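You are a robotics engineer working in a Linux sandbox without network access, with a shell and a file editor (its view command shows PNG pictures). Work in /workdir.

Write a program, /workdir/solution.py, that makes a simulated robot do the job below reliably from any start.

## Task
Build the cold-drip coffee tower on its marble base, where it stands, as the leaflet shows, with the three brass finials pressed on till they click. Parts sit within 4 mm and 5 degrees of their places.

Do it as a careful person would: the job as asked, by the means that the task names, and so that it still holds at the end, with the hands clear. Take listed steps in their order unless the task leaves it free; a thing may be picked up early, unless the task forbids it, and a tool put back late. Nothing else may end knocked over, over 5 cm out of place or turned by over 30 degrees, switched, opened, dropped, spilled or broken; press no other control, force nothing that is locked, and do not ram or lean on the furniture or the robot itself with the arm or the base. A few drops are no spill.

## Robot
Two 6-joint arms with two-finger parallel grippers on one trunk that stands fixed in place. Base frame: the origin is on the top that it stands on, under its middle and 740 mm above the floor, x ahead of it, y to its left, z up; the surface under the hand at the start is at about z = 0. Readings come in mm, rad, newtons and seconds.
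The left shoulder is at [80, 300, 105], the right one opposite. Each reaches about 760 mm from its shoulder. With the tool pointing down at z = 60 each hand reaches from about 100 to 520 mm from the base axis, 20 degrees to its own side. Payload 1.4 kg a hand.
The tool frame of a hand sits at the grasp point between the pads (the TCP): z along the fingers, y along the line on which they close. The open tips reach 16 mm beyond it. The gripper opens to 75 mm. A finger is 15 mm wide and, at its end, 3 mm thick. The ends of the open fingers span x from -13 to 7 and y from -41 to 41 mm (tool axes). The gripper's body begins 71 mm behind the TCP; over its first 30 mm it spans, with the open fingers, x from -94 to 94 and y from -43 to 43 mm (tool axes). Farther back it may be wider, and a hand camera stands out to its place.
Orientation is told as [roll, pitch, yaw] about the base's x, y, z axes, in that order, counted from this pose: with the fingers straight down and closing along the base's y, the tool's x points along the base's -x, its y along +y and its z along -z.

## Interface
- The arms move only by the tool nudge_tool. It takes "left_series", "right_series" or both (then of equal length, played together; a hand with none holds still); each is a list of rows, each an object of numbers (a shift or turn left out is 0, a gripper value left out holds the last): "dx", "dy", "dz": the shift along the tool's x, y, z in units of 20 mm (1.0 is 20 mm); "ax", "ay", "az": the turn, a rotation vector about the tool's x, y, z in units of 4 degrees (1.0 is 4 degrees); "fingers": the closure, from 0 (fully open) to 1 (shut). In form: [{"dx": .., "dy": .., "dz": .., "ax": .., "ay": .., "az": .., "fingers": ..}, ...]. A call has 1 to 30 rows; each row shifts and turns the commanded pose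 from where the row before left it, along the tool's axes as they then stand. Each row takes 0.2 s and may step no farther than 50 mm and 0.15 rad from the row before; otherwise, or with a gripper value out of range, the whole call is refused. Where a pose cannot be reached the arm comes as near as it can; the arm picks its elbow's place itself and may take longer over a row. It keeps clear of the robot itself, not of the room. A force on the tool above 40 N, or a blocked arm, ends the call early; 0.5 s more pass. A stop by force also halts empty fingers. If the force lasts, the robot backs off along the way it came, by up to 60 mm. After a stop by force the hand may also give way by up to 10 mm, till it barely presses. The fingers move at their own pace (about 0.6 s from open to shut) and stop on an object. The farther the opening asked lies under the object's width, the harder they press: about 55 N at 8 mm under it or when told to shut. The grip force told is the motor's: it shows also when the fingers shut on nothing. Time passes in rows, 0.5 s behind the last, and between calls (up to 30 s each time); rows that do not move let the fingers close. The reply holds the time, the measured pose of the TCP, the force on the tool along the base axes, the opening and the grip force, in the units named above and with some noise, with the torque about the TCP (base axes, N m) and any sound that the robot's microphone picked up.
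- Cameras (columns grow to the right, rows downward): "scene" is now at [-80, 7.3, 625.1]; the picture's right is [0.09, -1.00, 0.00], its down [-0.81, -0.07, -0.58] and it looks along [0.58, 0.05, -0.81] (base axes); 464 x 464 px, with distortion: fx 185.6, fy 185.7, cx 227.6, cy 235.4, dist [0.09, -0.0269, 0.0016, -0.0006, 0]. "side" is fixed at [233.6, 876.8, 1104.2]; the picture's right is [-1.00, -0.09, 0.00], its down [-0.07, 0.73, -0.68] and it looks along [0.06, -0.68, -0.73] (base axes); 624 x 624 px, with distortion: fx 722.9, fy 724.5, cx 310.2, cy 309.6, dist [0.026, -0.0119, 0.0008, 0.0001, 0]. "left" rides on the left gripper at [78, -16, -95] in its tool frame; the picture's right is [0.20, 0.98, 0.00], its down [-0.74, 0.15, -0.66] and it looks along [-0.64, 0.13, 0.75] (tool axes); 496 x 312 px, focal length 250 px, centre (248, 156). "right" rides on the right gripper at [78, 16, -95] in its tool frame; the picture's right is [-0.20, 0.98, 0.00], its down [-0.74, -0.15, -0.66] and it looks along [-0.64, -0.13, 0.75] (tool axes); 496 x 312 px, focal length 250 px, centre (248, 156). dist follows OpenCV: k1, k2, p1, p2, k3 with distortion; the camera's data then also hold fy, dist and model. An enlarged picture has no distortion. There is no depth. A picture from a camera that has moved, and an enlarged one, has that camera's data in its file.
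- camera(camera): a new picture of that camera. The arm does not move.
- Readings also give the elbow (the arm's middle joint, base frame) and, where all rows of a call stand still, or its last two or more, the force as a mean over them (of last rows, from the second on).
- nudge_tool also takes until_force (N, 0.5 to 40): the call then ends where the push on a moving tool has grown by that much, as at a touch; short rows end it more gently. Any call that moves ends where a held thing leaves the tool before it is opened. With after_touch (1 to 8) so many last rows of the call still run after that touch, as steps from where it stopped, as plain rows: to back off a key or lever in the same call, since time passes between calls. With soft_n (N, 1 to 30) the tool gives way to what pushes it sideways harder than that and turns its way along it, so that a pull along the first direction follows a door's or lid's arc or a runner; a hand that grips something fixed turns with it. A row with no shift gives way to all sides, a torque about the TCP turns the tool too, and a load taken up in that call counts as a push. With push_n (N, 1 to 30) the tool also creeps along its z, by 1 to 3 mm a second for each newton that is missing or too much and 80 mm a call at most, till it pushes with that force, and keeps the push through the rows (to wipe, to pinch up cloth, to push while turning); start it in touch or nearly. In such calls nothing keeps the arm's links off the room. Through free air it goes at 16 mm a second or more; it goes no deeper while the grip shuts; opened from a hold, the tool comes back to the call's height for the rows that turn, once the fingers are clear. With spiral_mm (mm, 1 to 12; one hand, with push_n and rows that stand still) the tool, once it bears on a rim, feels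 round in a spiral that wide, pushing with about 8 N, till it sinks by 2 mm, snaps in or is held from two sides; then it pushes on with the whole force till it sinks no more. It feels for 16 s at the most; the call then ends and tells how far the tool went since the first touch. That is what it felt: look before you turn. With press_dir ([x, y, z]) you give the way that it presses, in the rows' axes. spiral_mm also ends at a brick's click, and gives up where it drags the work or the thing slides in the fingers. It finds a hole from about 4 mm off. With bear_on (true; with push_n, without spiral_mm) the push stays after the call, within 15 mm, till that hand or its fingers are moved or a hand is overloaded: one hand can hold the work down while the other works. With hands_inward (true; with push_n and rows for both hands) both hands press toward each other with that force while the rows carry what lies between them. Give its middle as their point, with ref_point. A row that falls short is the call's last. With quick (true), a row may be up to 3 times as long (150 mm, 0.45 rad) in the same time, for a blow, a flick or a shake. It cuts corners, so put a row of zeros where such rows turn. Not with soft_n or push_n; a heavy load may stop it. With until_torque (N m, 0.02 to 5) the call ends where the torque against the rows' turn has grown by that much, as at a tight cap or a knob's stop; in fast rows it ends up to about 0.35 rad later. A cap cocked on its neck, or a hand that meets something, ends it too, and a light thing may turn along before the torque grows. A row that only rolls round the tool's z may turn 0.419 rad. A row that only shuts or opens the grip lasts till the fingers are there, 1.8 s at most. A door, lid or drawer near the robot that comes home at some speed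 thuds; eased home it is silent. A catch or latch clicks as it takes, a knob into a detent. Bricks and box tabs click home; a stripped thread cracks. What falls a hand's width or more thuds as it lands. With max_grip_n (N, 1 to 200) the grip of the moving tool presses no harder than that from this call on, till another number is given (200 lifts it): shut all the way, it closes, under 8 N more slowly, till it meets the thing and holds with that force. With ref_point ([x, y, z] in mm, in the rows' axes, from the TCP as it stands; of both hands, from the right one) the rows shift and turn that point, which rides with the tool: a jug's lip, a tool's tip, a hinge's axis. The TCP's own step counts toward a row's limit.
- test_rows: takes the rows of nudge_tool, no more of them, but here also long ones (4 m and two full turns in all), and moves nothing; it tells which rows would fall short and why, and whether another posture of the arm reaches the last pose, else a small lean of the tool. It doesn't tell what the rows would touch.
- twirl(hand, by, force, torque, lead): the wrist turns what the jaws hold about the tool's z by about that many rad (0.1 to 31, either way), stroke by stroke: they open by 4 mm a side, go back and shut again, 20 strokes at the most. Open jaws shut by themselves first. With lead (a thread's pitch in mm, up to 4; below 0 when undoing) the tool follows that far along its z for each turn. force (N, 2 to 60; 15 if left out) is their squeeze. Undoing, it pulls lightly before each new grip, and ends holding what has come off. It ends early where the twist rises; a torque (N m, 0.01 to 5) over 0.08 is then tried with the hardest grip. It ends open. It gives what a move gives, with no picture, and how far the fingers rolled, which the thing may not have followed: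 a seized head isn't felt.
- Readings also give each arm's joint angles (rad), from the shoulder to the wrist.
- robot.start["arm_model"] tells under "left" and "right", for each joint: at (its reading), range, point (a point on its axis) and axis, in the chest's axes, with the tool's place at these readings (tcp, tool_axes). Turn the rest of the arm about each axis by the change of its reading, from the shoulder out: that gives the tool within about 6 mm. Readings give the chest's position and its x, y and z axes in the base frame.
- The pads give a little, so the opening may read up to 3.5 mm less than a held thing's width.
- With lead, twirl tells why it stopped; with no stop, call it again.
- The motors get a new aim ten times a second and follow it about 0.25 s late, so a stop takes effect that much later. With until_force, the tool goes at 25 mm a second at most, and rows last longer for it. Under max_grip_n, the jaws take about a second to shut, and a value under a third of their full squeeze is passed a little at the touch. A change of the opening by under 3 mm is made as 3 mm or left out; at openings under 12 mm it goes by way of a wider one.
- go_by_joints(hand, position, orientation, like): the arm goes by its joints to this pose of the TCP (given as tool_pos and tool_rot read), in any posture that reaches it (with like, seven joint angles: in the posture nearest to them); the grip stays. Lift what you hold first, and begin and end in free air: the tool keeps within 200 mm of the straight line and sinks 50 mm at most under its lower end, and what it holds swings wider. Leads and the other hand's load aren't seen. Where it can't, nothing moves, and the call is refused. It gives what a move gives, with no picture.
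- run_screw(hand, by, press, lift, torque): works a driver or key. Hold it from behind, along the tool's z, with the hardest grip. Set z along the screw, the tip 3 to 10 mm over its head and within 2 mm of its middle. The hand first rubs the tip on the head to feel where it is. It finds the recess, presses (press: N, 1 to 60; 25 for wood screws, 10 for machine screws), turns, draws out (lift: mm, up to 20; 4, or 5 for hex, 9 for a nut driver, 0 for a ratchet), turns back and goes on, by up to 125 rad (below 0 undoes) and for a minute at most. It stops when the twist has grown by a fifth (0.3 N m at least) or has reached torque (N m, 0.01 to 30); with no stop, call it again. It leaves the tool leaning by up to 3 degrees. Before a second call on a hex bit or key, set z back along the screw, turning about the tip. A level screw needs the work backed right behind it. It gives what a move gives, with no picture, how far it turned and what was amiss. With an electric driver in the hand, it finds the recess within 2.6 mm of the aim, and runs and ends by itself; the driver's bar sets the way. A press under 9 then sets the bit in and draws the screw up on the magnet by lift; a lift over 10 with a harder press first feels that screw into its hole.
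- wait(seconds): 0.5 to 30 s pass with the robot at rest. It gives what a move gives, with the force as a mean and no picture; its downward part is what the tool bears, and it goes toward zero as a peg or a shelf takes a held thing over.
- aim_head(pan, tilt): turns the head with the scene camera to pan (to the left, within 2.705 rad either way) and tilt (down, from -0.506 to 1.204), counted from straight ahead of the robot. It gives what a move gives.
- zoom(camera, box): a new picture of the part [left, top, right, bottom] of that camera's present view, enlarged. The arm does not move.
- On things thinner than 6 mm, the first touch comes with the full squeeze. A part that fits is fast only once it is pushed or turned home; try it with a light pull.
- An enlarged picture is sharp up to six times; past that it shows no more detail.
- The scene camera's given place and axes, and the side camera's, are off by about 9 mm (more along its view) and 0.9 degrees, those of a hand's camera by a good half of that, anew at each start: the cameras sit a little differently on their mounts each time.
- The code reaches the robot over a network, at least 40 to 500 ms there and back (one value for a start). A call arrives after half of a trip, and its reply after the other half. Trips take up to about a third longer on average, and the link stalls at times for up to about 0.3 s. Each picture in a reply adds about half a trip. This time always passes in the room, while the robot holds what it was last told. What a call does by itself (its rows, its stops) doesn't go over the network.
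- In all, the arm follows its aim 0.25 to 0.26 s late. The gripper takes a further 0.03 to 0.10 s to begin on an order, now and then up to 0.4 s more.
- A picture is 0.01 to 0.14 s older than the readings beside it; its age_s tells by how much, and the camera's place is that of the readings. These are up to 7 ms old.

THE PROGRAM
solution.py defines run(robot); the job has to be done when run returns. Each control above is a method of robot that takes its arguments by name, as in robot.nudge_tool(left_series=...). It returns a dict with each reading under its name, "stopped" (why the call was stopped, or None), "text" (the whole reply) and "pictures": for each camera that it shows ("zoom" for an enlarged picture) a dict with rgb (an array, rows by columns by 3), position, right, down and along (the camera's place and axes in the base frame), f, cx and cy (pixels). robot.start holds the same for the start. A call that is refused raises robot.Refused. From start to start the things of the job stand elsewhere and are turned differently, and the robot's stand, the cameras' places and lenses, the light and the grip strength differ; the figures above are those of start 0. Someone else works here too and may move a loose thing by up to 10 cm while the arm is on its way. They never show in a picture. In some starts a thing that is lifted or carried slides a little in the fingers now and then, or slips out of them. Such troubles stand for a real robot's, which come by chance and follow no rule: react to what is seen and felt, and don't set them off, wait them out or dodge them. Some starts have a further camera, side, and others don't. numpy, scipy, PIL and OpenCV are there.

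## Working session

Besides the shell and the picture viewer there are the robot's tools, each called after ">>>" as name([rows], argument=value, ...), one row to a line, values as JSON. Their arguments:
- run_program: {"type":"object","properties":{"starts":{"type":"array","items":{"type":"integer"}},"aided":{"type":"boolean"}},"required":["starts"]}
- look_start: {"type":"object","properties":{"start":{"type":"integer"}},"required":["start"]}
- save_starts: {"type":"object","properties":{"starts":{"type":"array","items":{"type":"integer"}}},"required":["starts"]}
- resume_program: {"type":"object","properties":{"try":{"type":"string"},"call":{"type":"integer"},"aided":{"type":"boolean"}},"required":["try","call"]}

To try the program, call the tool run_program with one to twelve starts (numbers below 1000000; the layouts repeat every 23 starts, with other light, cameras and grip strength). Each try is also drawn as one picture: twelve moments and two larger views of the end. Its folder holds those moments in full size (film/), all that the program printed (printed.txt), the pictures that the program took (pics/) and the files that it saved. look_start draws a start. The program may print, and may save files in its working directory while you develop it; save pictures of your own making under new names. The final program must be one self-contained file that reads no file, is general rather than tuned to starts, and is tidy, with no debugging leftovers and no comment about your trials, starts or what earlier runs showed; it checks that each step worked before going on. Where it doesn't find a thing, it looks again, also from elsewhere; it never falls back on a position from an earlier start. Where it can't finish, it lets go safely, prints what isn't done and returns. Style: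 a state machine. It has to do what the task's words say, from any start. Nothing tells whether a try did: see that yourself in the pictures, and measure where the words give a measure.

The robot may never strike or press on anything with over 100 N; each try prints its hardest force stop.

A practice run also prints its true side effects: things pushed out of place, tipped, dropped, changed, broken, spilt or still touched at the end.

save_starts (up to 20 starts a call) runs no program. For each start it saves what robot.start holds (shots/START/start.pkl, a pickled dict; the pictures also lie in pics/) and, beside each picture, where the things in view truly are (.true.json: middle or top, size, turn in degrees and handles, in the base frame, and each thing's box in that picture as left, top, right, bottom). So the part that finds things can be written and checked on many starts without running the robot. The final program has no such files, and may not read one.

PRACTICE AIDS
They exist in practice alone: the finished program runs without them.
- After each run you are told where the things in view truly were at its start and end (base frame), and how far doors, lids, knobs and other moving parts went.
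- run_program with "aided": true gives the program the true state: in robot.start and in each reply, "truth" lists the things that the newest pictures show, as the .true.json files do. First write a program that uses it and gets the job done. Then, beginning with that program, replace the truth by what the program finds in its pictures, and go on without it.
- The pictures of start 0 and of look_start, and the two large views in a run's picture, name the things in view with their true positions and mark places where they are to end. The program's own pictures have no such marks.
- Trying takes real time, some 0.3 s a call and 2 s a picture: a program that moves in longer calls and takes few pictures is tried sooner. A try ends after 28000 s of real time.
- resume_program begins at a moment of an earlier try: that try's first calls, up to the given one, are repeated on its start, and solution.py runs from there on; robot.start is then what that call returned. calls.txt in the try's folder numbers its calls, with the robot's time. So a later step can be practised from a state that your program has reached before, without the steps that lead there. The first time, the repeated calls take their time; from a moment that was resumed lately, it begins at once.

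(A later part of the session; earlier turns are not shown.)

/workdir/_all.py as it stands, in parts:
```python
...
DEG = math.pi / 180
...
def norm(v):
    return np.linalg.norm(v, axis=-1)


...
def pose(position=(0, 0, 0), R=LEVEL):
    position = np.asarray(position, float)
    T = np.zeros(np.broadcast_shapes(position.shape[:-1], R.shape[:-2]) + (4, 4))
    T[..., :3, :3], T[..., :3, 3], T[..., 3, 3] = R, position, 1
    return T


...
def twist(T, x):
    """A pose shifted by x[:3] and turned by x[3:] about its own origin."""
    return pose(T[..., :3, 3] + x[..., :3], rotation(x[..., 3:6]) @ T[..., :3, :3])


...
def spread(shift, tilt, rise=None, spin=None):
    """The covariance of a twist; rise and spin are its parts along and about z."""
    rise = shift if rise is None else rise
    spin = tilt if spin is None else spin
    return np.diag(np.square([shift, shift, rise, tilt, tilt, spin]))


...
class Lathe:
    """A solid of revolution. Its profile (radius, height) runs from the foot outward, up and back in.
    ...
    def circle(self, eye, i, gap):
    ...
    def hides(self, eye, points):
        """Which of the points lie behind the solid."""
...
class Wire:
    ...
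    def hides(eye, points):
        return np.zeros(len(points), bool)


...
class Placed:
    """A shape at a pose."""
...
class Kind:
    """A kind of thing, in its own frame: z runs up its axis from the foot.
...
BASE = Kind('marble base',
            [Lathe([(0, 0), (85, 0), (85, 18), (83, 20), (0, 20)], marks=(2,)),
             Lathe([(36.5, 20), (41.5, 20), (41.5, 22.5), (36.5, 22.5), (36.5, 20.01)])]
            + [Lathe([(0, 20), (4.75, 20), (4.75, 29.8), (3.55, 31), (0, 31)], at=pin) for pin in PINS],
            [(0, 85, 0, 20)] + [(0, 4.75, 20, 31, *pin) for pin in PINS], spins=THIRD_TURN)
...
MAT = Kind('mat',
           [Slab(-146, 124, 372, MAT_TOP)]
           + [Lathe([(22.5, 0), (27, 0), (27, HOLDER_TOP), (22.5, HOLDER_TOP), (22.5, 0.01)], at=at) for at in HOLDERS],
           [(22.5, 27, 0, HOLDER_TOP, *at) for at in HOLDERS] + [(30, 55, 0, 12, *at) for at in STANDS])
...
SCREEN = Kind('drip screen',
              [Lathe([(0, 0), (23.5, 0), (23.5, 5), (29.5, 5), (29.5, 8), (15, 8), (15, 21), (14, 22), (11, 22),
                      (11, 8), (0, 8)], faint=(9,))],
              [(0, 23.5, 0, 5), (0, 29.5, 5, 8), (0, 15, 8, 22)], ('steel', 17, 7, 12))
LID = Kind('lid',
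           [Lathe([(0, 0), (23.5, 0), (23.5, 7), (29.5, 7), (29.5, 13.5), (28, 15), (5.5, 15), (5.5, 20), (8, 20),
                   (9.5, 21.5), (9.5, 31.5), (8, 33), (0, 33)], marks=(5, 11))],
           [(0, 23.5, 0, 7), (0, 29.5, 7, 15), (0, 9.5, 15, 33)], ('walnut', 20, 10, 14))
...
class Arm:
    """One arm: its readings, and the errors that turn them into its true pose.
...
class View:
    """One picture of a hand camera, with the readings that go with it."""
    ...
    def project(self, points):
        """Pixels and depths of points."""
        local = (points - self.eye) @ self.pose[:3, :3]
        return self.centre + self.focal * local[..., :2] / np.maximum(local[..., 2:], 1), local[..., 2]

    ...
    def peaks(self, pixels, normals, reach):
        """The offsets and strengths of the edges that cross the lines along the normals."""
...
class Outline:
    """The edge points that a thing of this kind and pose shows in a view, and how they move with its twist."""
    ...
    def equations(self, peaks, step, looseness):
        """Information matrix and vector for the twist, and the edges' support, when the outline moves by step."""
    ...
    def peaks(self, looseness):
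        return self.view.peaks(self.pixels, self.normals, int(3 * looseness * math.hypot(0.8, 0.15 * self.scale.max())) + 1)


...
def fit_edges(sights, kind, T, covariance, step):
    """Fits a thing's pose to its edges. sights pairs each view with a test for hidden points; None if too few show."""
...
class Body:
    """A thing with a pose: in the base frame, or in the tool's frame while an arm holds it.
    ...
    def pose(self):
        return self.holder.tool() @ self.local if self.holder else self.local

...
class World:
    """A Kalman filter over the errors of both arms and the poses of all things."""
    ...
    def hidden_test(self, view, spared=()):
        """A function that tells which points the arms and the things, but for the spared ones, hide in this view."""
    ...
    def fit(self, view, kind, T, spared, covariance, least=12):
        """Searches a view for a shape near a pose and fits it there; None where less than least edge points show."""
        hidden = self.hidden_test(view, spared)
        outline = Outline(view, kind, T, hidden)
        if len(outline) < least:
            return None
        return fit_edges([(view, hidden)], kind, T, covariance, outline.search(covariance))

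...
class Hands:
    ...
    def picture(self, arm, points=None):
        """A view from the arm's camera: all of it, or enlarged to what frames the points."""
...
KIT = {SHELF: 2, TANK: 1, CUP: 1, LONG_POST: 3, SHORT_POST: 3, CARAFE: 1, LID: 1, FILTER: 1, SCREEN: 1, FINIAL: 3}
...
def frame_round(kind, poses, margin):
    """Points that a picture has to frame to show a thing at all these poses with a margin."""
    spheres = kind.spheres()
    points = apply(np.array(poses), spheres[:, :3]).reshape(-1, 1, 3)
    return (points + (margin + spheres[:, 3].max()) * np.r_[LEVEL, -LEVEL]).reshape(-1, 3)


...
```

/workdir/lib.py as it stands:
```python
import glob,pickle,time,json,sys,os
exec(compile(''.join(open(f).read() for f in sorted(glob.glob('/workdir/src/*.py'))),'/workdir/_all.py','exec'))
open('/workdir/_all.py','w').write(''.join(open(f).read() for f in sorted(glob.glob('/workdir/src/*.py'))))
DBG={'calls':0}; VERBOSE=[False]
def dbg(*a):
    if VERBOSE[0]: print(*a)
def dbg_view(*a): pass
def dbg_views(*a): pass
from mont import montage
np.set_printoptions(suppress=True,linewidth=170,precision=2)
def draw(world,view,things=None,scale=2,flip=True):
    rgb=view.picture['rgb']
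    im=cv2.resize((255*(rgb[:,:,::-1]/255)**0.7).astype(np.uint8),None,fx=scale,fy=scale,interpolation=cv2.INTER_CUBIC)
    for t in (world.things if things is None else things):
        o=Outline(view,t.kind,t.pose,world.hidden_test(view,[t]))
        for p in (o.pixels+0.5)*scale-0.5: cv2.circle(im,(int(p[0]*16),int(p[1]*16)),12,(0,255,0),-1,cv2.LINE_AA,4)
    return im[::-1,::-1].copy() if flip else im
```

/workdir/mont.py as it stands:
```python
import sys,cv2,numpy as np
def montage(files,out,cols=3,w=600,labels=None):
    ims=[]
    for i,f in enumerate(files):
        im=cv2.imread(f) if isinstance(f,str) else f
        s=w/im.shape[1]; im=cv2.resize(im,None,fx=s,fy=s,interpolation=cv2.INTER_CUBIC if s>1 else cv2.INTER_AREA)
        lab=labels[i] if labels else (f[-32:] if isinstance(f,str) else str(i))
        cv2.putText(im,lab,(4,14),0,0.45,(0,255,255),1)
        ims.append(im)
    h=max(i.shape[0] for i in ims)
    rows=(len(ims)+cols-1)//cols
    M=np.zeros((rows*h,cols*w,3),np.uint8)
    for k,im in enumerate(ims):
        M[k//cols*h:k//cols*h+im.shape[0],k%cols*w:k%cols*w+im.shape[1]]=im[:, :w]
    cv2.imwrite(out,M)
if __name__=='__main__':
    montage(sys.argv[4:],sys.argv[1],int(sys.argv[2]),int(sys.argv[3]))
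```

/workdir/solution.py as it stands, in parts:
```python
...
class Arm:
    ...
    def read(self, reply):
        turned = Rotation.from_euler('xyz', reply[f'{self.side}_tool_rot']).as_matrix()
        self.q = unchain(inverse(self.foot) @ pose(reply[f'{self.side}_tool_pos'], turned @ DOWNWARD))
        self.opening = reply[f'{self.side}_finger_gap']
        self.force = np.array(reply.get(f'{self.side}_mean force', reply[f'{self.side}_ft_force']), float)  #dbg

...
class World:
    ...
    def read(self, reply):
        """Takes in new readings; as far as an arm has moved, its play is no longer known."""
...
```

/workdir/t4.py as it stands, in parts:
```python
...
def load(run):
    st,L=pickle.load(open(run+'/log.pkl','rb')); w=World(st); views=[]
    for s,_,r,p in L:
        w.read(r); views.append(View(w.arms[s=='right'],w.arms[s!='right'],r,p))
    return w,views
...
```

View /workdir/runs/017_start2/film.png

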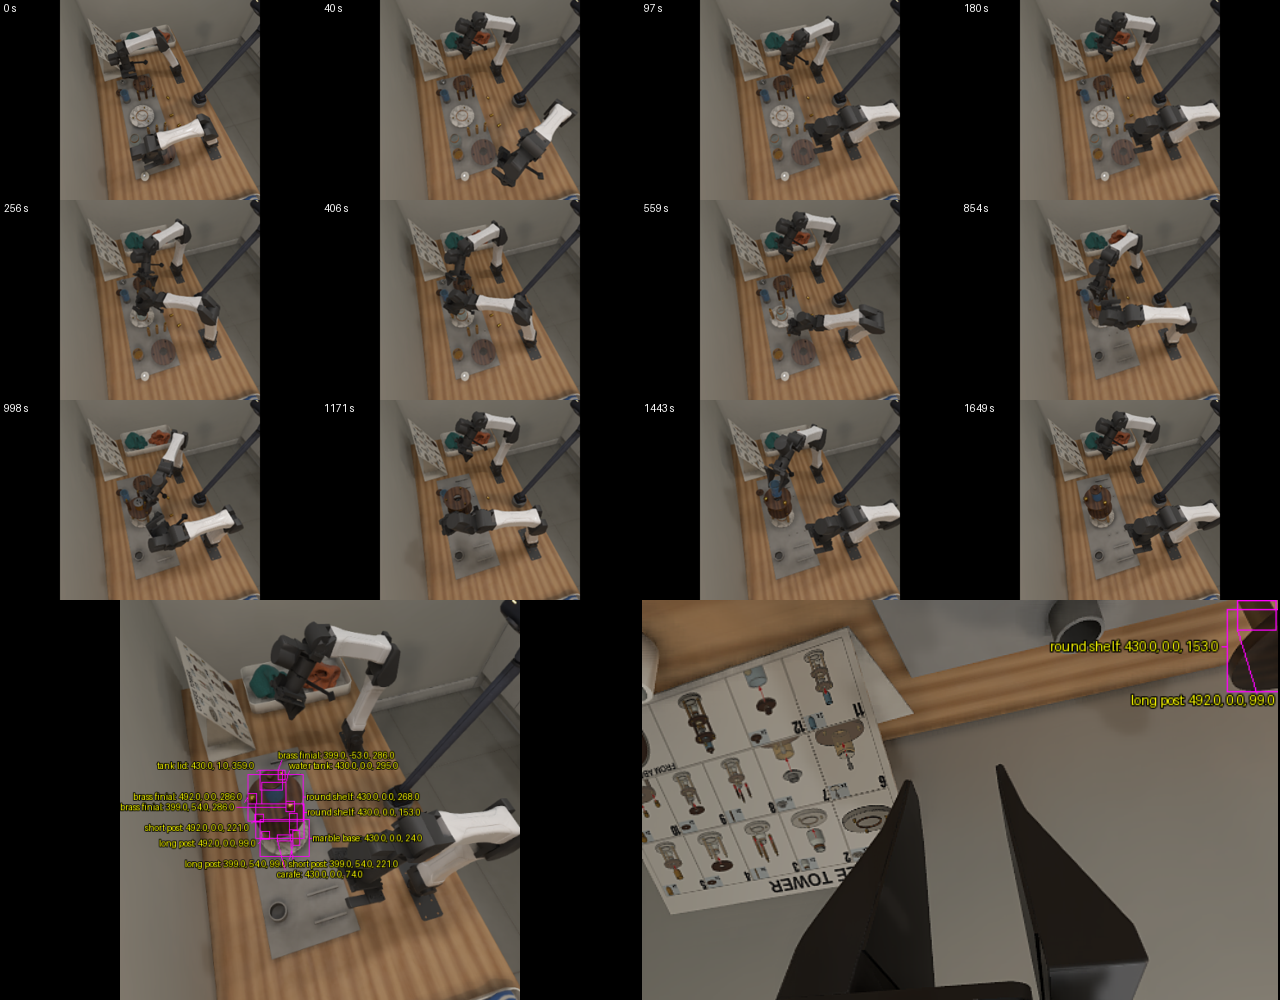

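```bash
cd /workdir && ls -l --time-style=full-iso runs/017_start2/{solution.py,log.txt,v001.jpg} | cut -c30-; awk '/^water tank/{f=1} f' runs/017_start2/log.txt | cut -c1-150 | grep -v "steer" | sed 's/ lock [0-9.a-zN]*//'
```

```text
67 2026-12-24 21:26:34.235598808 +0000 runs/017_start2/log.txt
91 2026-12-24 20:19:04.759485648 +0000 runs/017_start2/solution.py
47 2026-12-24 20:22:29.112294940 +0000 runs/017_start2/v001.jpg
water tank right cost 1.0 slant 65 from [ 517. -158.   67.] [-0. -0.  1.] rest False
[REACH] t=1362 cpu=219 call=764
   v206 r lid:0.74 water:0.84
[GRASP] t=1383 cpu=220 call=770
   v207 r water:0.79
   gap 55.4 for 56
   v208 r water:0.71
   in hand [ 0.7  1.1 -0.9] [-0.3  0.   0.8] gap 55.4
[CARRY] t=1396 cpu=221 call=780
   v209 r water:0.73
   v210 l water:0.66 shelf:0.80
   offset [-0.4 -1.7 44.3] [-0.4  0.6 -0.5] F [-0.62 -0.52 -1.77] doubt 0.52
[SEAT] t=1409 cpu=223 call=786
   v211 r water:0.74
   v212 l water:0.72 shelf:0.78
   offset [-3.5  2.6 36.9] [ 3.   4.2 -0. ] F [ 0.52  0.48 -0.15] doubt 0.54
   push 0 reads [-1.2  0.8 30. ] [0.  0.1 0.2] F [1.2 1.6 1.5]
   push 0 reads [ 0.  -0.5 24.7] [-0.1  0.1  0. ] F [ 0.7  0.7 -0.6]
   push 0 reads [-0.1  0.3 13.6] [-0.1  0.1  0.2] F [ 0.8  0.8 -0.3]
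   push 0 reads [0.1 0.  2. ] [-0.1  0.1  0.1] F [ 0.3  0.7 -0.5]
   push 0 reads [0.8 1.7 1.6] [ 0.6 -0.6 -0.1] F [ 0.3 -0.4  0.2]
   v213 r water:0.79 shelf:0.83
   v214 l water:0.77 shelf:0.81
   offset [ 4.1 -2.3  2. ] [-3.3 -4.6 -0.5] F [0.11 0.37 0.58] doubt 0.58
SETBACK water tank the part is not in its place
[RECOVER] t=1428 cpu=226 call=801
   v215 r water:0.75
[CARRY] t=1436 cpu=226 call=805
   v216 r water:0.73
   v217 l shelf:0.82 water:0.69 short:0.82
   offset [-1.2 -0.8 47.5] [ 0.4 -0.2 -1. ] F [-0.54 -0.39 -1.48] doubt 0.60
[SEAT] t=1451 cpu=228 call=812
   v218 r water:0.74
   v219 l shelf:0.81 water:0.68 short:0.84
   offset [ 0.5 -0.8 38.1] [-0.2 -0.1  0.6] F [0.32 0.6  0.03] doubt 0.51
   push 0 reads [-0.5 -0.3 31.5] [ 0.1 -0.   0.1] F [ 0.9  0.7 -0.6]
   push 0 reads [-0.1  0.2 26.4] [-0.1  0.3  0.2] F [1.1 1.2 0.3]
   push 0 reads [ 0.2 -0.4 14.5] [-0.1  0.1  0.1] F [ 1.  -0.7 -0.9]
   push 0 reads [0.2 0.3 2.7] [-0.   0.   0.2] F [ 0.9 -0.3  0.4]
   push 0 reads [ 1.4 -0.4  0.1] [ 0.4 -0.6 -0.2] F [-0.4 -0.2 -2.7]
   v220 r water:0.82 shelf:0.81
   v221 l shelf:0.83 water:0.86 short:0.85
   offset [ 0.4 -3.5 -0.3] [ 0.3 -0.2 -0.4] F [ 0.42  0.1  -0.17] doubt 0.60
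SETBACK water tank the part is not in its place
[RECOVER] t=1467 cpu=231 call=825
   v222 r water:0.74
[CARRY] t=1475 cpu=232 call=829
   v223 r water:0.72
   v224 l shelf:0.87 water:0.75 short:0.89
   offset [ 0.5  0.9 45.4] [ 0.6 -0.3  1.7] F [ 0.86  0.46 -0.07] doubt 0.78
[SEAT] t=1490 cpu=233 call=836
   v225 r water:0.73
   v226 l shelf:0.87 water:0.71 short:0.89
   offset [ 0.2  1.3 36.3] [ 0.2 -0.1  0.9] F [ 0.87  0.52 -0.31] doubt 0.71
   push 0 reads [ 0.3 -0.5 30.8] [-0.1  0.  -0. ] F [ 1.  -0.2 -0.2]
   push 0 reads [ 0.  -0.5 26. ] [-0.2  0.1 -0. ] F [ 0.9 -0.4 -1.1]
   push 0 reads [-0.7 -0.6 14.3] [-0.1  0.1  0. ] F [-0.1 -0.5 -0.1]
   push 0 reads [0.2 0.3 3.1] [ 0.1 -0.2 -0. ] F [-0.1 -0.3  0.2]
   push 0 reads [1.3 0.3 1. ] [ 0.5 -0.8 -0.1] F [0.8 0.  0.7]
   push 0 reads [ 0.3 -0.1  0.5] [ 0.3 -0.4  0. ] F [-0.1 -0.6  0. ]
   v227 r water:0.81 shelf:0.86
   v228 l shelf:0.86 water:0.82 short:0.89
   offset [2.2 0.3 0.8] [ 0.8 -1.2 -0.5] F [-0.48 -0.58 -1.43] doubt 0.58
[RELEASE] t=1508 cpu=236 call=851
[CHECK] t=1515 cpu=236 call=854
   v229 r water:0.86 shelf:0.83
   v230 l shelf:0.86 water:0.86 short:0.89
   offset [ 0.7  0.6 -0.4] [0.  0.4 0. ] F [0.72 0.4  0.23] doubt 0.45
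[CHOOSE] t=1516 cpu=237 call=857
lid right cost 3.7 slant 50 from [ 555. -243.   21.] [-0.  0.  1.] rest False
[REACH] t=1516 cpu=237 call=857
   v231 r lid:0.62
[GRASP] t=1531 cpu=238 call=862
   v232 r lid:0.61
   gap 18.7 for 19
   v233 r lid:0.67
   in hand [-1.3 -0.2  0.1] [0.  1.4 0.4] gap 18.7
[CARRY] t=1543 cpu=239 call=871
   v234 r lid:0.68 water:0.85
   v235 l water:0.80 lid:0.50 shelf:0.88
   offset [ 0.5  1.2 20.4] [-0.4  0.5 -0.2] F [0.51 0.25 0.09] doubt 0.74
   v236 l lid:0.60 water:0.84 shelf:0.89
   offset [ 0.4  1.4 20. ] [-0.3  0.5 -0.1] F [0.5  0.15 0.35] doubt 0.77
   v237 l lid:0.54 water:0.83 shelf:0.87
   offset [ 0.3  1.5 19.8] [-0.4  0.6 -0. ] F [0.16 0.21 0.23] doubt 0.79
[SEAT] t=1574 cpu=243 call=884
   v238 r lid:0.67 water:0.81
   v239 l lid:0.52 water:0.85 shelf:0.86
   offset [-1.6  0.5 13.4] [-0.2  0.   0.2] F [0.39 0.56 0.78] doubt 0.62
   push 0 reads [0.5 0.9 5.8] [ 0.1 -0.2  0. ] F [0.7 1.5 1.1]
   push 0 reads [0.8 0.6 5.8] [ 0.5 -0.8 -0. ] F [0.2 1.  1.1]
   push 1.5 reads [-1.  -0.4  4.8] [-0.1  0.7  0. ] F [ 0.4  0.3 -0.2]
   push 3.0 reads [-1.5 -0.4  4. ] [0.  0.6 0.1] F [-0.4  0.   2.5]
   push 4.5 reads [-2.1 -0.6  3.7] [ 0.1  0.8 -0.2] F [-0.1 -0.1  3. ]
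   push 6.0 reads [-1.7 -0.3  2.6] [-0.3  1.1 -0.1] F [0.2 0.3 5. ]
SETBACK lid the part does not go into its place
[RECOVER] t=1601 cpu=244 call=897
   v240 r lid:0.67
[CARRY] t=1606 cpu=245 call=901
   v241 r lid:0.68 water:0.86
   v242 l water:0.83 lid:0.64 shelf:0.89
   offset [-1.1 -1.5 19.9] [ 0.6  0.8 -0.1] F [-0.32 -0.22 -0.99] doubt 0.45
[SEAT] t=1620 cpu=246 call=908
   v243 r lid:0.68 water:0.81
   v244 l water:0.83 lid:0.61 shelf:0.89
   offset [-0.1 -1.2 12.9] [-0.2  0.3 -0.3] F [0.92 0.5  0.68] doubt 0.35
   push 0 reads [ 0.9 -1.   5. ] [-0.  -0.3  0.1] F [-1.4  0.3 -2.2]
   push 0 reads [1.1 0.  2. ] [ 0.1 -0.2 -0.1] F [2.7 2.4 2.3]
   push 0 reads [0.7 1.5 1.2] [ 0.3 -0.5  0. ] F [0.8 0.4 2. ]
   v245 r lid:0.71 water:0.86
   v246 l lid:0.63 water:0.81 shelf:0.89
   offset [0.2 0.5 1.5] [ 0.7 -0.8 -0.4] F [0.69 0.41 1.42] doubt 0.35
[RELEASE] t=1632 cpu=248 call=919
[CHECK] t=1638 cpu=248 call=922
   v247 r lid:0.74 water:0.87
   v248 l lid:0.61 water:0.82 shelf:0.89
   offset [ 0.6  0.4 -5.5] [-8.7 10.3  0.2] F [-0.07  0.44 -0.18] doubt 0.40
[CHOOSE] t=1640 cpu=250 call=925
[WITHDRAW] t=1640 cpu=250 call=925
```

```bash
cd /workdir && python - <<'EOF'
import os,glob,re,numpy as np
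for r in ('017_start2','017_start5','015_start2','011_start3','007_start2'):
    t0=os.path.getmtime(f'runs/{r}/solution.py'); 
    fs=sorted(glob.glob(f'runs/{r}/v*.jpg'))
    print(r,[round((os.path.getmtime(f)-t0)/60,1) for f in fs[::20]], round((os.path.getmtime(f'runs/{r}/film.png')-t0)/60,1), open(f'runs/{r}/calls.txt').read().strip().split('\n')[-1][:80])
EOF
head -c 600 runs/017_start2/calls.txt; du -sh runs; df -h /workdir | tail -1; grep -B3 -A3 "no grasp" runs/017_start5/log.txt | cut -c1-150 | head -70
```

```text
017_start2 [3.4, 5.0, 9.9, 16.2, 21.5, 26.2, 30.7, 35.2, 39.9, 44.6, 50.5, 57.9, 66.0] -29969059.1 927 1648.7 s nudge_tool
017_start5 [3.3, 6.8, 8.8, 13.6, 18.3, 23.3, 29.1, 34.1, 39.0, 43.9, 49.9, 58.0, 66.9] -29969059.1 907 1747.7 s nudge_tool
015_start2 [1.4, 3.3, 7.1, 11.1, 14.3, 18.1, 21.8, 25.1] -29968942.8 562 887.4 s nudge_tool
011_start3 [] -29968886.0 66 130.7 s nudge_tool
007_start2 [] -29968836.2 245 221.3 s go_by_joints
1 1.1 s nudge_tool
2 4.5 s nudge_tool
3 5.7 s nudge_tool
4 9.2 s nudge_tool
5 12.0 s nudge_tool
6 15.7 s nudge_tool
7 17.0 s nudge_tool
8 18.3 s wait
9 18.5 s camera
10 21.8 s nudge_tool
11 23.1 s wait
12 23.3 s camera
13 26.9 s nudge_tool
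14 28.1 s wait
15 28.4 s camera
16 31.0 s nudge_tool
17 32.3 s wait
18 32.5 s camera
19 39.5 s nudge_tool
20 41.5 s nudge_tool
21 42.7 s wait
22 42.9 s camera
23 45.3 s nudge_tool
24 46.5 s wait
25 46.8 s camera
26 52.8 s nudge_tool
27 54.0 s wait
28 54.3 s camera
29 61.5 s nudge_tool
30 62.7 s wait
31 62.9 s camera
32 67.0 s nudge_tool
33 71.0 s nudge_tool
1.1G	runs
/dev/vda        252G  2.8G   79G   4% /
   v193 r lock 0.72 finial:0.84 shelf:0.86
   offset [ 0.  -0.3  0.4] [ 0.8 -0.4  0. ] F [-0.26 -0.6  -0.51] doubt 0.35
[CHOOSE] t=1297 cpu=220 call=693
SETBACK finial 3 no grasp serves
[RECOVER] t=1297 cpu=228 call=693
[CHOOSE] t=1297 cpu=228 call=693
[FIND] t=1297 cpu=228 call=693
--
   trial finial [30, 30, 30, 30, 18, 0] colour 0.51 (array([260.,   2.,  12.]), array([-0.13, -0.98,  0.12]))
   v195 r lock None finial:0.83
[CHOOSE] t=1320 cpu=231 call=698
SETBACK finial 3 no grasp serves
[RECOVER] t=1320 cpu=239 call=698
[CHOOSE] t=1320 cpu=239 call=698
[FIND] t=1320 cpu=239 call=698
--
   trial finial [29, 29, 29, 19, 16, 0] colour 0.48 (array([261.,   3.,  12.]), array([-0.12, -0.99,  0.11]))
   v197 l lock None finial:0.81
[CHOOSE] t=1345 cpu=241 call=704
SETBACK finial 3 no grasp serves
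[RECOVER] t=1345 cpu=249 call=704
[CHOOSE] t=1345 cpu=249 call=704
[FIND] t=1345 cpu=249 call=704
--
   trial finial [31, 31, 31, 31, 19, 0] colour 0.53 (array([260.,   3.,  12.]), array([-0.13, -0.99,  0.07]))
   v199 r lock None finial:0.83
[CHOOSE] t=1371 cpu=251 call=710
SETBACK finial 3 no grasp serves
[RECOVER] t=1371 cpu=260 call=710
[CHOOSE] t=1371 cpu=260 call=710
[FIND] t=1371 cpu=260 call=710
```

```bash
cd /workdir && cat > crop.py <<'EOF'
# crop.py run kindname n1 n2 ... : overlay of a thing, cropped
from lib import *
KN={k.name:k for k in (BASE,MAT,*KIT)}
class A: pass
def vload(f):
    d=pickle.load(open(f,'rb')); pic=dict(d['pic'],rgb=cv2.imdecode(d['png'],1))
    arms=[Arm('left'),Arm('right')]
    for a,(q,e,o) in zip(arms,d['arms']): a.q,a.errors,a.opening=q,e,o; a.camera=A(); a.camera.pose=d['pose']; a.fingers=A()
    i=d['side']=='right'; v=View(arms[i],arms[1-i],d['readings'],pic)
    w=World.__new__(World); w.things=[]
    for n,T,held,seen in d['things']:
        b=Body(KN[n],T,None); b.held=held; b.seen=seen; w.things.append(b)
    return v,w
def crop(v,w,t,size=420,dots=True,kind=None,T=None):
    K=kind or t.kind; T=t.pose if T is None else T
    px,_=v.project(frame_round(K,[T],2)); lo,hi=np.clip([px.min(0),px.max(0)],0,v.size); c=(lo+hi)/2; h=max((hi-lo).max()/2,8); s=size/(2*h)
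    M=np.array([[-s,0,size/2+s*c[0]],[0,-s,size/2+s*c[1]]]); rgb=v.picture['rgb'][:,:,::-1]
    im=cv2.warpAffine((255*(rgb/255)**0.6).astype(np.uint8),M,(size,size),flags=cv2.INTER_CUBIC)
    if dots:
        o=Outline(v,K,T,w.hidden_test(v,[t]),9/s)
        for p in o.pixels@M[:,:2].T+M[:,2]: cv2.circle(im,(int(p[0]*16),int(p[1]*16)),14,(0,255,0),-1,cv2.LINE_AA,4)
    return im
def pick(w,name):
    ts=[t for t in w.things if t.kind.name.startswith(name)]
    return max(ts,key=lambda t:2*t.held+t.seen+t.pose[2,3]/1000)
if __name__=='__main__':
    ims=[];L=[]
    for n in sys.argv[3:]:
        v,w=vload('runs/%s/v%03d.pkl'%(sys.argv[1],int(n))); ims.append(crop(v,w,pick(w,sys.argv[2]))); L.append(n)
    montage(ims,'v/m1.png',3,420,L)
EOF
python crop.py 017_start2 lid 235 236 237 242 248 231
```

```text
(no output)
```

View /workdir/v/m1.png

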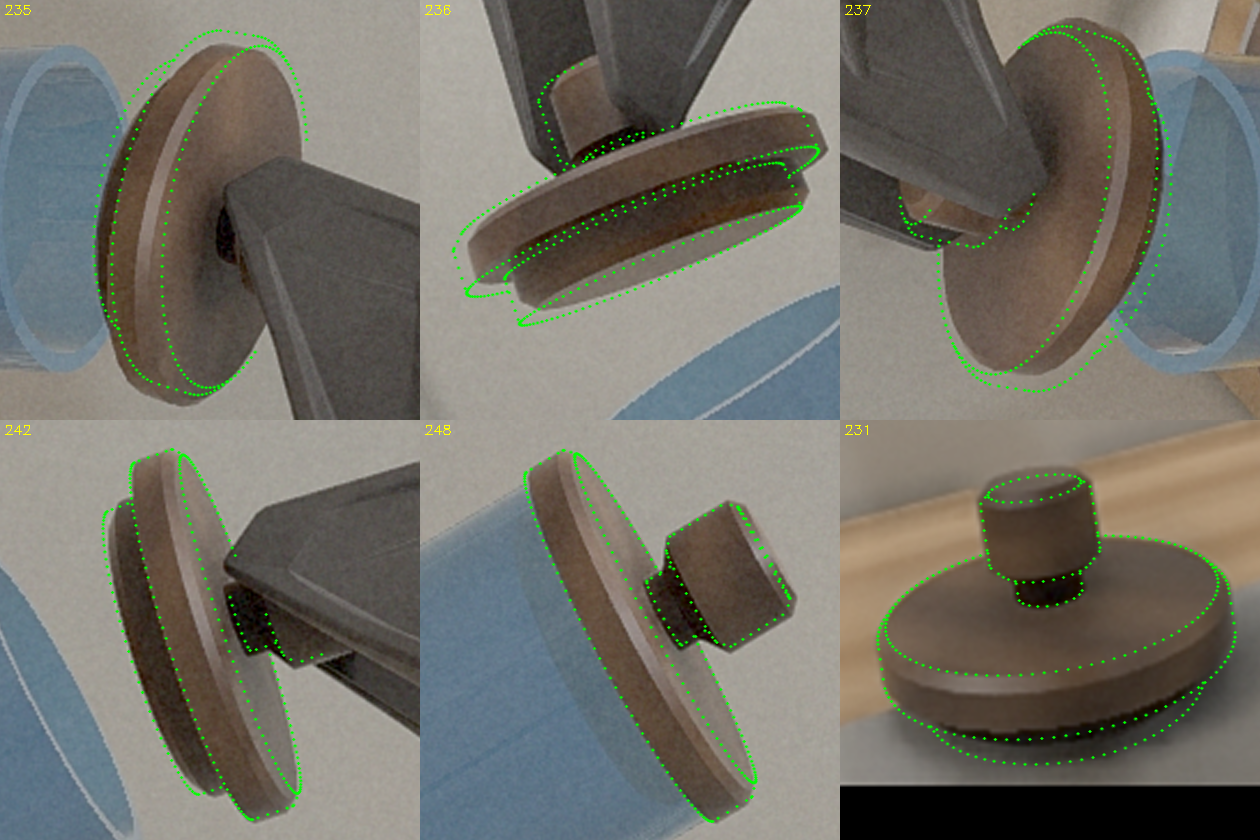

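```bash
cd /workdir && grep -E "lid:" runs/017_start5/log.txt | tail -22 | cut -c1-60 | tr '\n' ';' ; cat > t22.py <<'EOF'
from crop import *
ims=[]
for r,n in (('017_start2',236),('017_start2',248),('017_start2',242),('017_start2',244)):
    v,w=vload('runs/%s/v%03d.pkl'%(r,n)); ims.append(crop(v,w,pick(w,'lid'),640,False))
montage(ims,'v/m1.png',2,640)
EOF
python t22.py
```

```text
   v012 r lock 0.81 shelf:0.83 lid:0.78 drip:0.81 water:0.79;   v014 r lock 0.81 shelf:0.83 drip:0.76 lid:0.81 short:0.87;   v117 r lock 0.58 drip:0.74 shelf:0.87 lid:0.81;   v213 r lock 0.81 water:0.85 lid:0.73;   v231 r lock 0.66 lid:0.62;   v232 r lock 0.65 lid:0.59;   v233 r lock 0.82 lid:0.59;   v234 r lock 0.85 lid:0.64 water:0.85;   v235 l lock 0.69 water:0.77 lid:0.60 shelf:0.82;   v236 r lock 0.85 lid:0.63 water:0.85;   v237 l lock 0.69 water:0.75 lid:0.55 shelf:0.86;   v238 r lock 0.84 lid:0.64;   v239 r lock 0.85 lid:0.66 water:0.85;   v240 l lock 0.81 lid:0.60 water:0.82 shelf:0.88;   v241 l lock 0.75 water:0.77 lid:0.29 shelf:0.76;   v242 l lock 0.82 lid:0.59 water:0.81 shelf:0.82;   v243 r lock 0.86 lid:0.65 water:0.85;   v244 l lock 0.83 lid:0.62 water:0.82 shelf:0.85;   v245 r lock 0.82 lid:0.68 water:0.84;   v246 l lock 0.72 lid:0.58 water:0.68 shelf:0.84;   v247 r lock 0.75 lid:0.73 water:0.87;   v248 l lock 0.58 lid:0.47 water:0.82 shelf:0.83;
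```

View /workdir/v/m1.png

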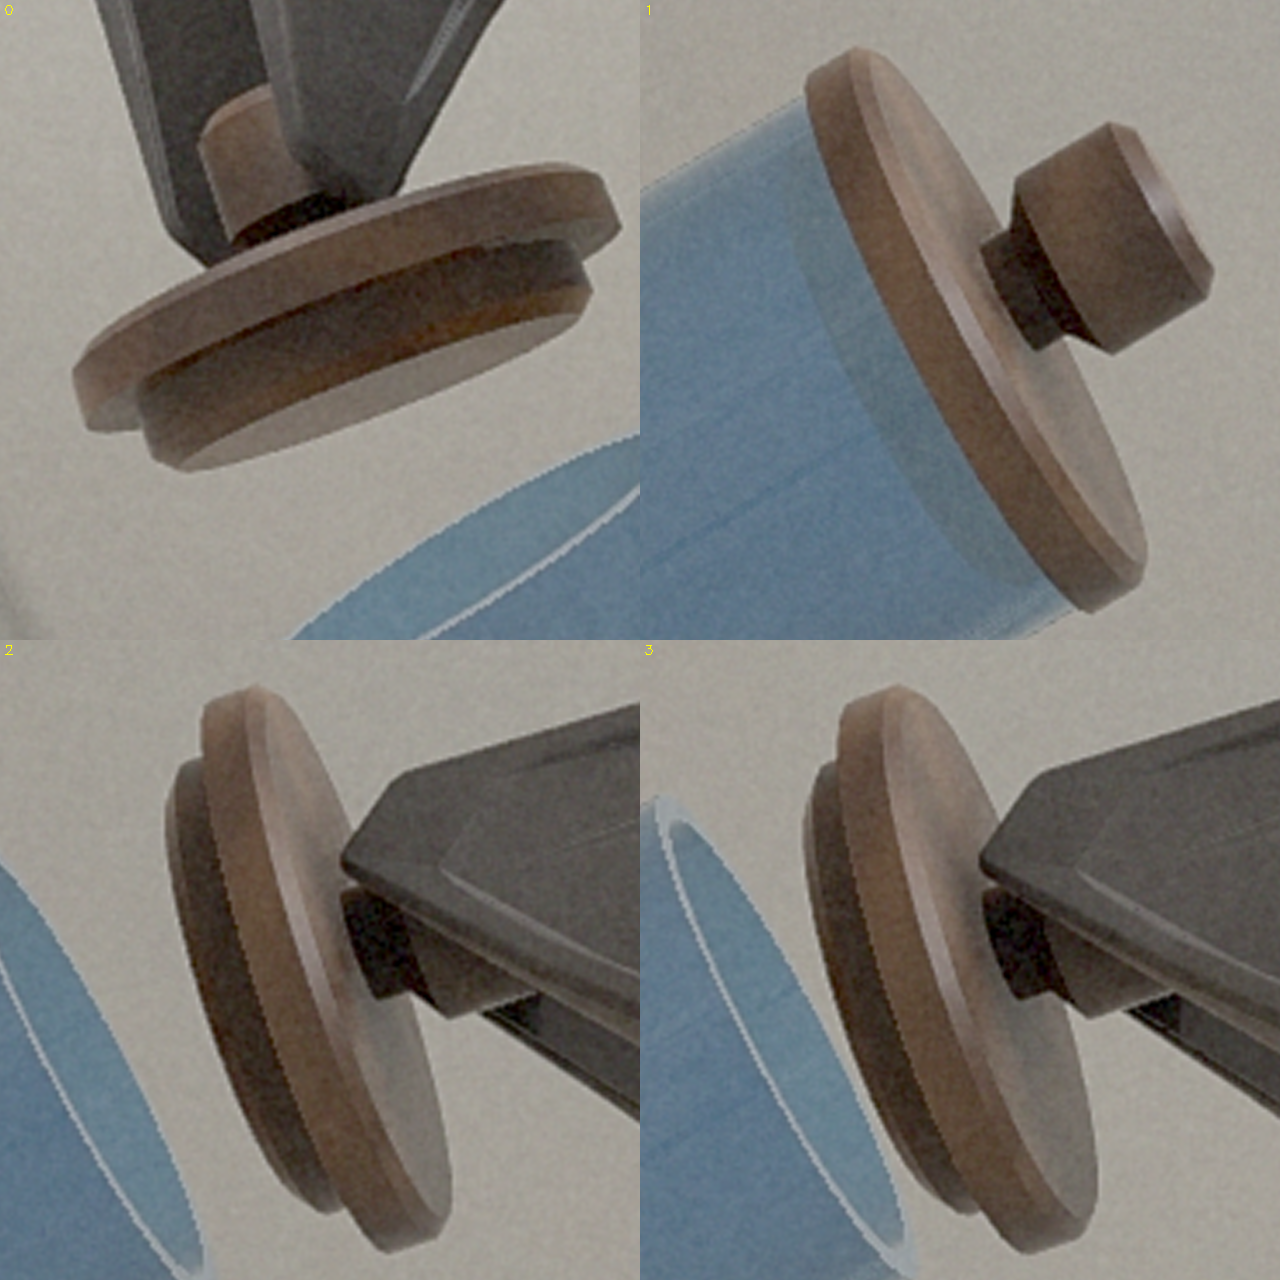

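```bash
cd /workdir && python - <<'EOF'
import json
for t in json.load(open('shots/2/pics/000_scene.true.json'))['things']: print(t['name'],t['size'],end='; ')
EOF
cat > shape.py <<'EOF'
from crop import *
from scipy.optimize import least_squares
def gather(name,runs,zoom=True,most=14):
    out=[]
    for r in runs:
        for line in open(f'runs/{r}/log.txt'):
            if line.startswith('   v') and (' %s:'%name.split()[0]) in line:
                v,w=vload('runs/%s/%s.pkl'%(r,line.split()[0])); t=pick(w,name)
                if not t.seen: continue
                scale=v.focal/norm(v.eye-t.middle)
                if scale>(2.2 if zoom else 1.5) and len(Outline(v,t.kind,t.pose,w.hidden_test(v,[t])))>60: out.append((v,w,t,r[-3:]+line.split()[0]))
    return [out[i] for i in np.unique(np.linspace(0,len(out)-1,most).astype(int))]
def refit(K,S,wide=False):
    sup=[]
    for v,w,t,_ in S:
        C=spread(2,2*DEG); h=w.hidden_test(v,[t])
        f=max((w.fit(v,K,t.local,[t],C) for _ in range(3)),key=lambda f:f.support) if wide else fit_edges([(v,h)],K,t.local,C,np.zeros(6))
        t.local=twist(t.local,f.step); sup.append(f.support)
    return np.array(sup)
def score(K,S):
    tot=0
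    for v,w,t,_ in S:
        o=Outline(v,K,t.local,lambda p:v.own_arm.hides(v.eye,p,True)|v.other_arm.hides(v.eye,p,False)|np.any([Placed(u.kind,u.pose).hides(v.eye,p) for u in w.things if u is not t and norm(u.middle-t.middle)<130]+[np.zeros(len(p),bool)],0),7)
        pk=o.peaks(1.5); e=np.zeros(6); P=np.linalg.inv(spread(1,1*DEG))
        for _ in range(3): I,b,s=o.equations(pk,e,1); e=np.linalg.solve(I+P,b)
        off,st=pk; tot+=np.mean(np.max(st*np.exp(-0.5*((off-(o.jacobian@e)[:,None])/np.hypot(0.6,0.1*o.scale)[:,None])**2),1))
    return tot/len(S)
def optimise(make,p,S):
    p=dict(p); print('old',refit(S[0][2].kind,S,True).round(2),len(S)); print('start',refit(make(**p),S,True).round(2))
    for step in (1,0.5,0.25):
        best=score(make(**p),S)
        for k in p:
            for sg in (1,-1):
                n=0
                while n<3 and (s:=score(make(**dict(p,**{k:p[k]+sg*step})),S))>best+3e-4: best=s; p[k]+=sg*step; n+=1
                if n: break
        print(step,round(best,3),p,refit(make(**p),S).round(2),flush=True)
    K=make(**p); montage([crop(v,w,t,kind=K,size=330) for v,w,t,_ in S[::max(1,len(S)//8)][:8]],'v/shape_%s.png'%K.name[:3],4,330)
RUNS=['017_start2','017_start5']
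if __name__=='__main__':
  if sys.argv[1]=='lid':
    def make(a,b,c,d,e,f,g,h,i,j,k,l,m,n):
        return Kind('lid',[Lathe([(0,0),(a,0),(b,c),(b,d),(29.5,d),(29.5,e),(f,g),(h,g),(h,i),(j,k),(j,l),(m,n),(0,n)],marks=(1,5,6,9,10,11))],LID.tubes)
    optimise(make,dict(a=21.5,b=23.5,c=2,d=8,e=14,f=28,g=15.5,h=5.5,i=20,j=9.5,k=22.5,l=32,m=7.5,n=34),gather('lid',RUNS,False))
  if sys.argv[1]=='screen':
    def make(a,b,c,d,e,f,g,h,i):
        return Kind('screen',[Lathe([(0,0),(a,0),(b,c),(b,d),(29.5,d),(29.5,e),(f,e),(f,g-1),(f-1,g),(h,g),(h,i),(0,i)],faint=(10,))],SCREEN.tubes)
    optimise(make,dict(a=22.5,b=23.5,c=1,d=5,e=8,f=15,g=22,h=11,i=8),gather('drip',RUNS,False))
EOF
export OMP_NUM_THREADS=1; (python shape.py screen > /tmp/a.txt 2>&1 &) ; time python shape.py lid; cat /tmp/a.txt; python mont.py v/m1.png 1 1320 v/shape_lid.png v/shape_scr.png
```

```text
long post [19.0, 19.0, 141.0]; short post [19.0, 19.0, 126.0]; long post [19.0, 19.0, 141.0]; short post [19.0, 19.0, 126.0]; long post [19.0, 19.0, 141.0]; short post [19.0, 19.0, 126.0]; round shelf [152.0, 150.0, 10.0]; round shelf [152.0, 150.0, 10.0]; carafe [72.0, 72.0, 92.0]; brew cup [57.0, 56.0, 90.0]; water tank [57.0, 56.0, 109.0]; filter disc [47.0, 47.0, 48.0]; drip screen [59.0, 59.0, 22.0]; tank lid [59.0, 59.0, 33.0]; brass finial [22.0, 22.0, 26.0]; brass finial [22.0, 22.0, 26.0]; old [0.63 0.64 0.54 0.68 0.68 0.69 0.64 0.62 0.59 0.64 0.64 0.6  0.63 0.6 ] 14
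start [0.61 0.65 0.63 0.62 0.63 0.65 0.65 0.61 0.63 0.62 0.63 0.61 0.55 0.57]
1 0.487 {'a': 21.5, 'b': 22.5, 'c': 2, 'd': 9, 'e': 14, 'f': 28, 'g': 15.5, 'h': 5.5, 'i': 23, 'j': 9.5, 'k': 20.5, 'l': 33, 'm': 7.5, 'n': 35} [0.7  0.71 0.67 0.68 0.68 0.7  0.76 0.8  0.73 0.7  0.72 0.69 0.58 0.8 ]
0.5 0.562 {'a': 21.0, 'b': 22.5, 'c': 2, 'd': 9, 'e': 14, 'f': 28, 'g': 15.5, 'h': 5.5, 'i': 22.0, 'j': 10.0, 'k': 21.0, 'l': 33, 'm': 8.0, 'n': 35} [0.72 0.72 0.68 0.7  0.68 0.72 0.78 0.8  0.73 0.72 0.74 0.71 0.59 0.8 ]
0.25 0.569 {'a': 20.75, 'b': 22.25, 'c': 2, 'd': 9, 'e': 14, 'f': 28, 'g': 15.5, 'h': 5.75, 'i': 21.75, 'j': 10.0, 'k': 21.0, 'l': 33, 'm': 8.0, 'n': 35} [0.73 0.72 0.69 0.7  0.69 0.72 0.78 0.8  0.73 0.72 0.74 0.71 0.58 0.81]
old [0.78 0.69 0.73 0.7  0.72 0.8  0.82 0.82 0.72 0.74 0.68 0.7  0.73 0.79] 14
start [0.78 0.7  0.76 0.77 0.76 0.8  0.82 0.82 0.72 0.77 0.74 0.73 0.74 0.79]
1 0.491 {'a': 20.5, 'b': 23.5, 'c': 1, 'd': 5, 'e': 8, 'f': 15, 'g': 23, 'h': 11, 'i': 8} [0.78 0.71 0.75 0.78 0.77 0.79 0.81 0.82 0.73 0.79 0.76 0.75 0.74 0.8 ]
0.5 0.523 {'a': 21.0, 'b': 23.5, 'c': 1, 'd': 5.5, 'e': 8, 'f': 15, 'g': 22.5, 'h': 11, 'i': 8} [0.79 0.71 0.77 0.78 0.78 0.8  0.83 0.83 0.75 0.8  0.75 0.75 0.75 0.81]
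0.25 0.552 {'a': 21.0, 'b': 23.25, 'c': 1, 'd': 5.25, 'e': 8, 'f': 15, 'g': 22.75, 'h': 10.75, 'i': 8} [0.79 0.72 0.76 0.79 0.78 0.8  0.83 0.83 0.74 0.79 0.76 0.77 0.75 0.82]
real	0m22.862s
user	0m22.334s
sys	0m0.371s
```

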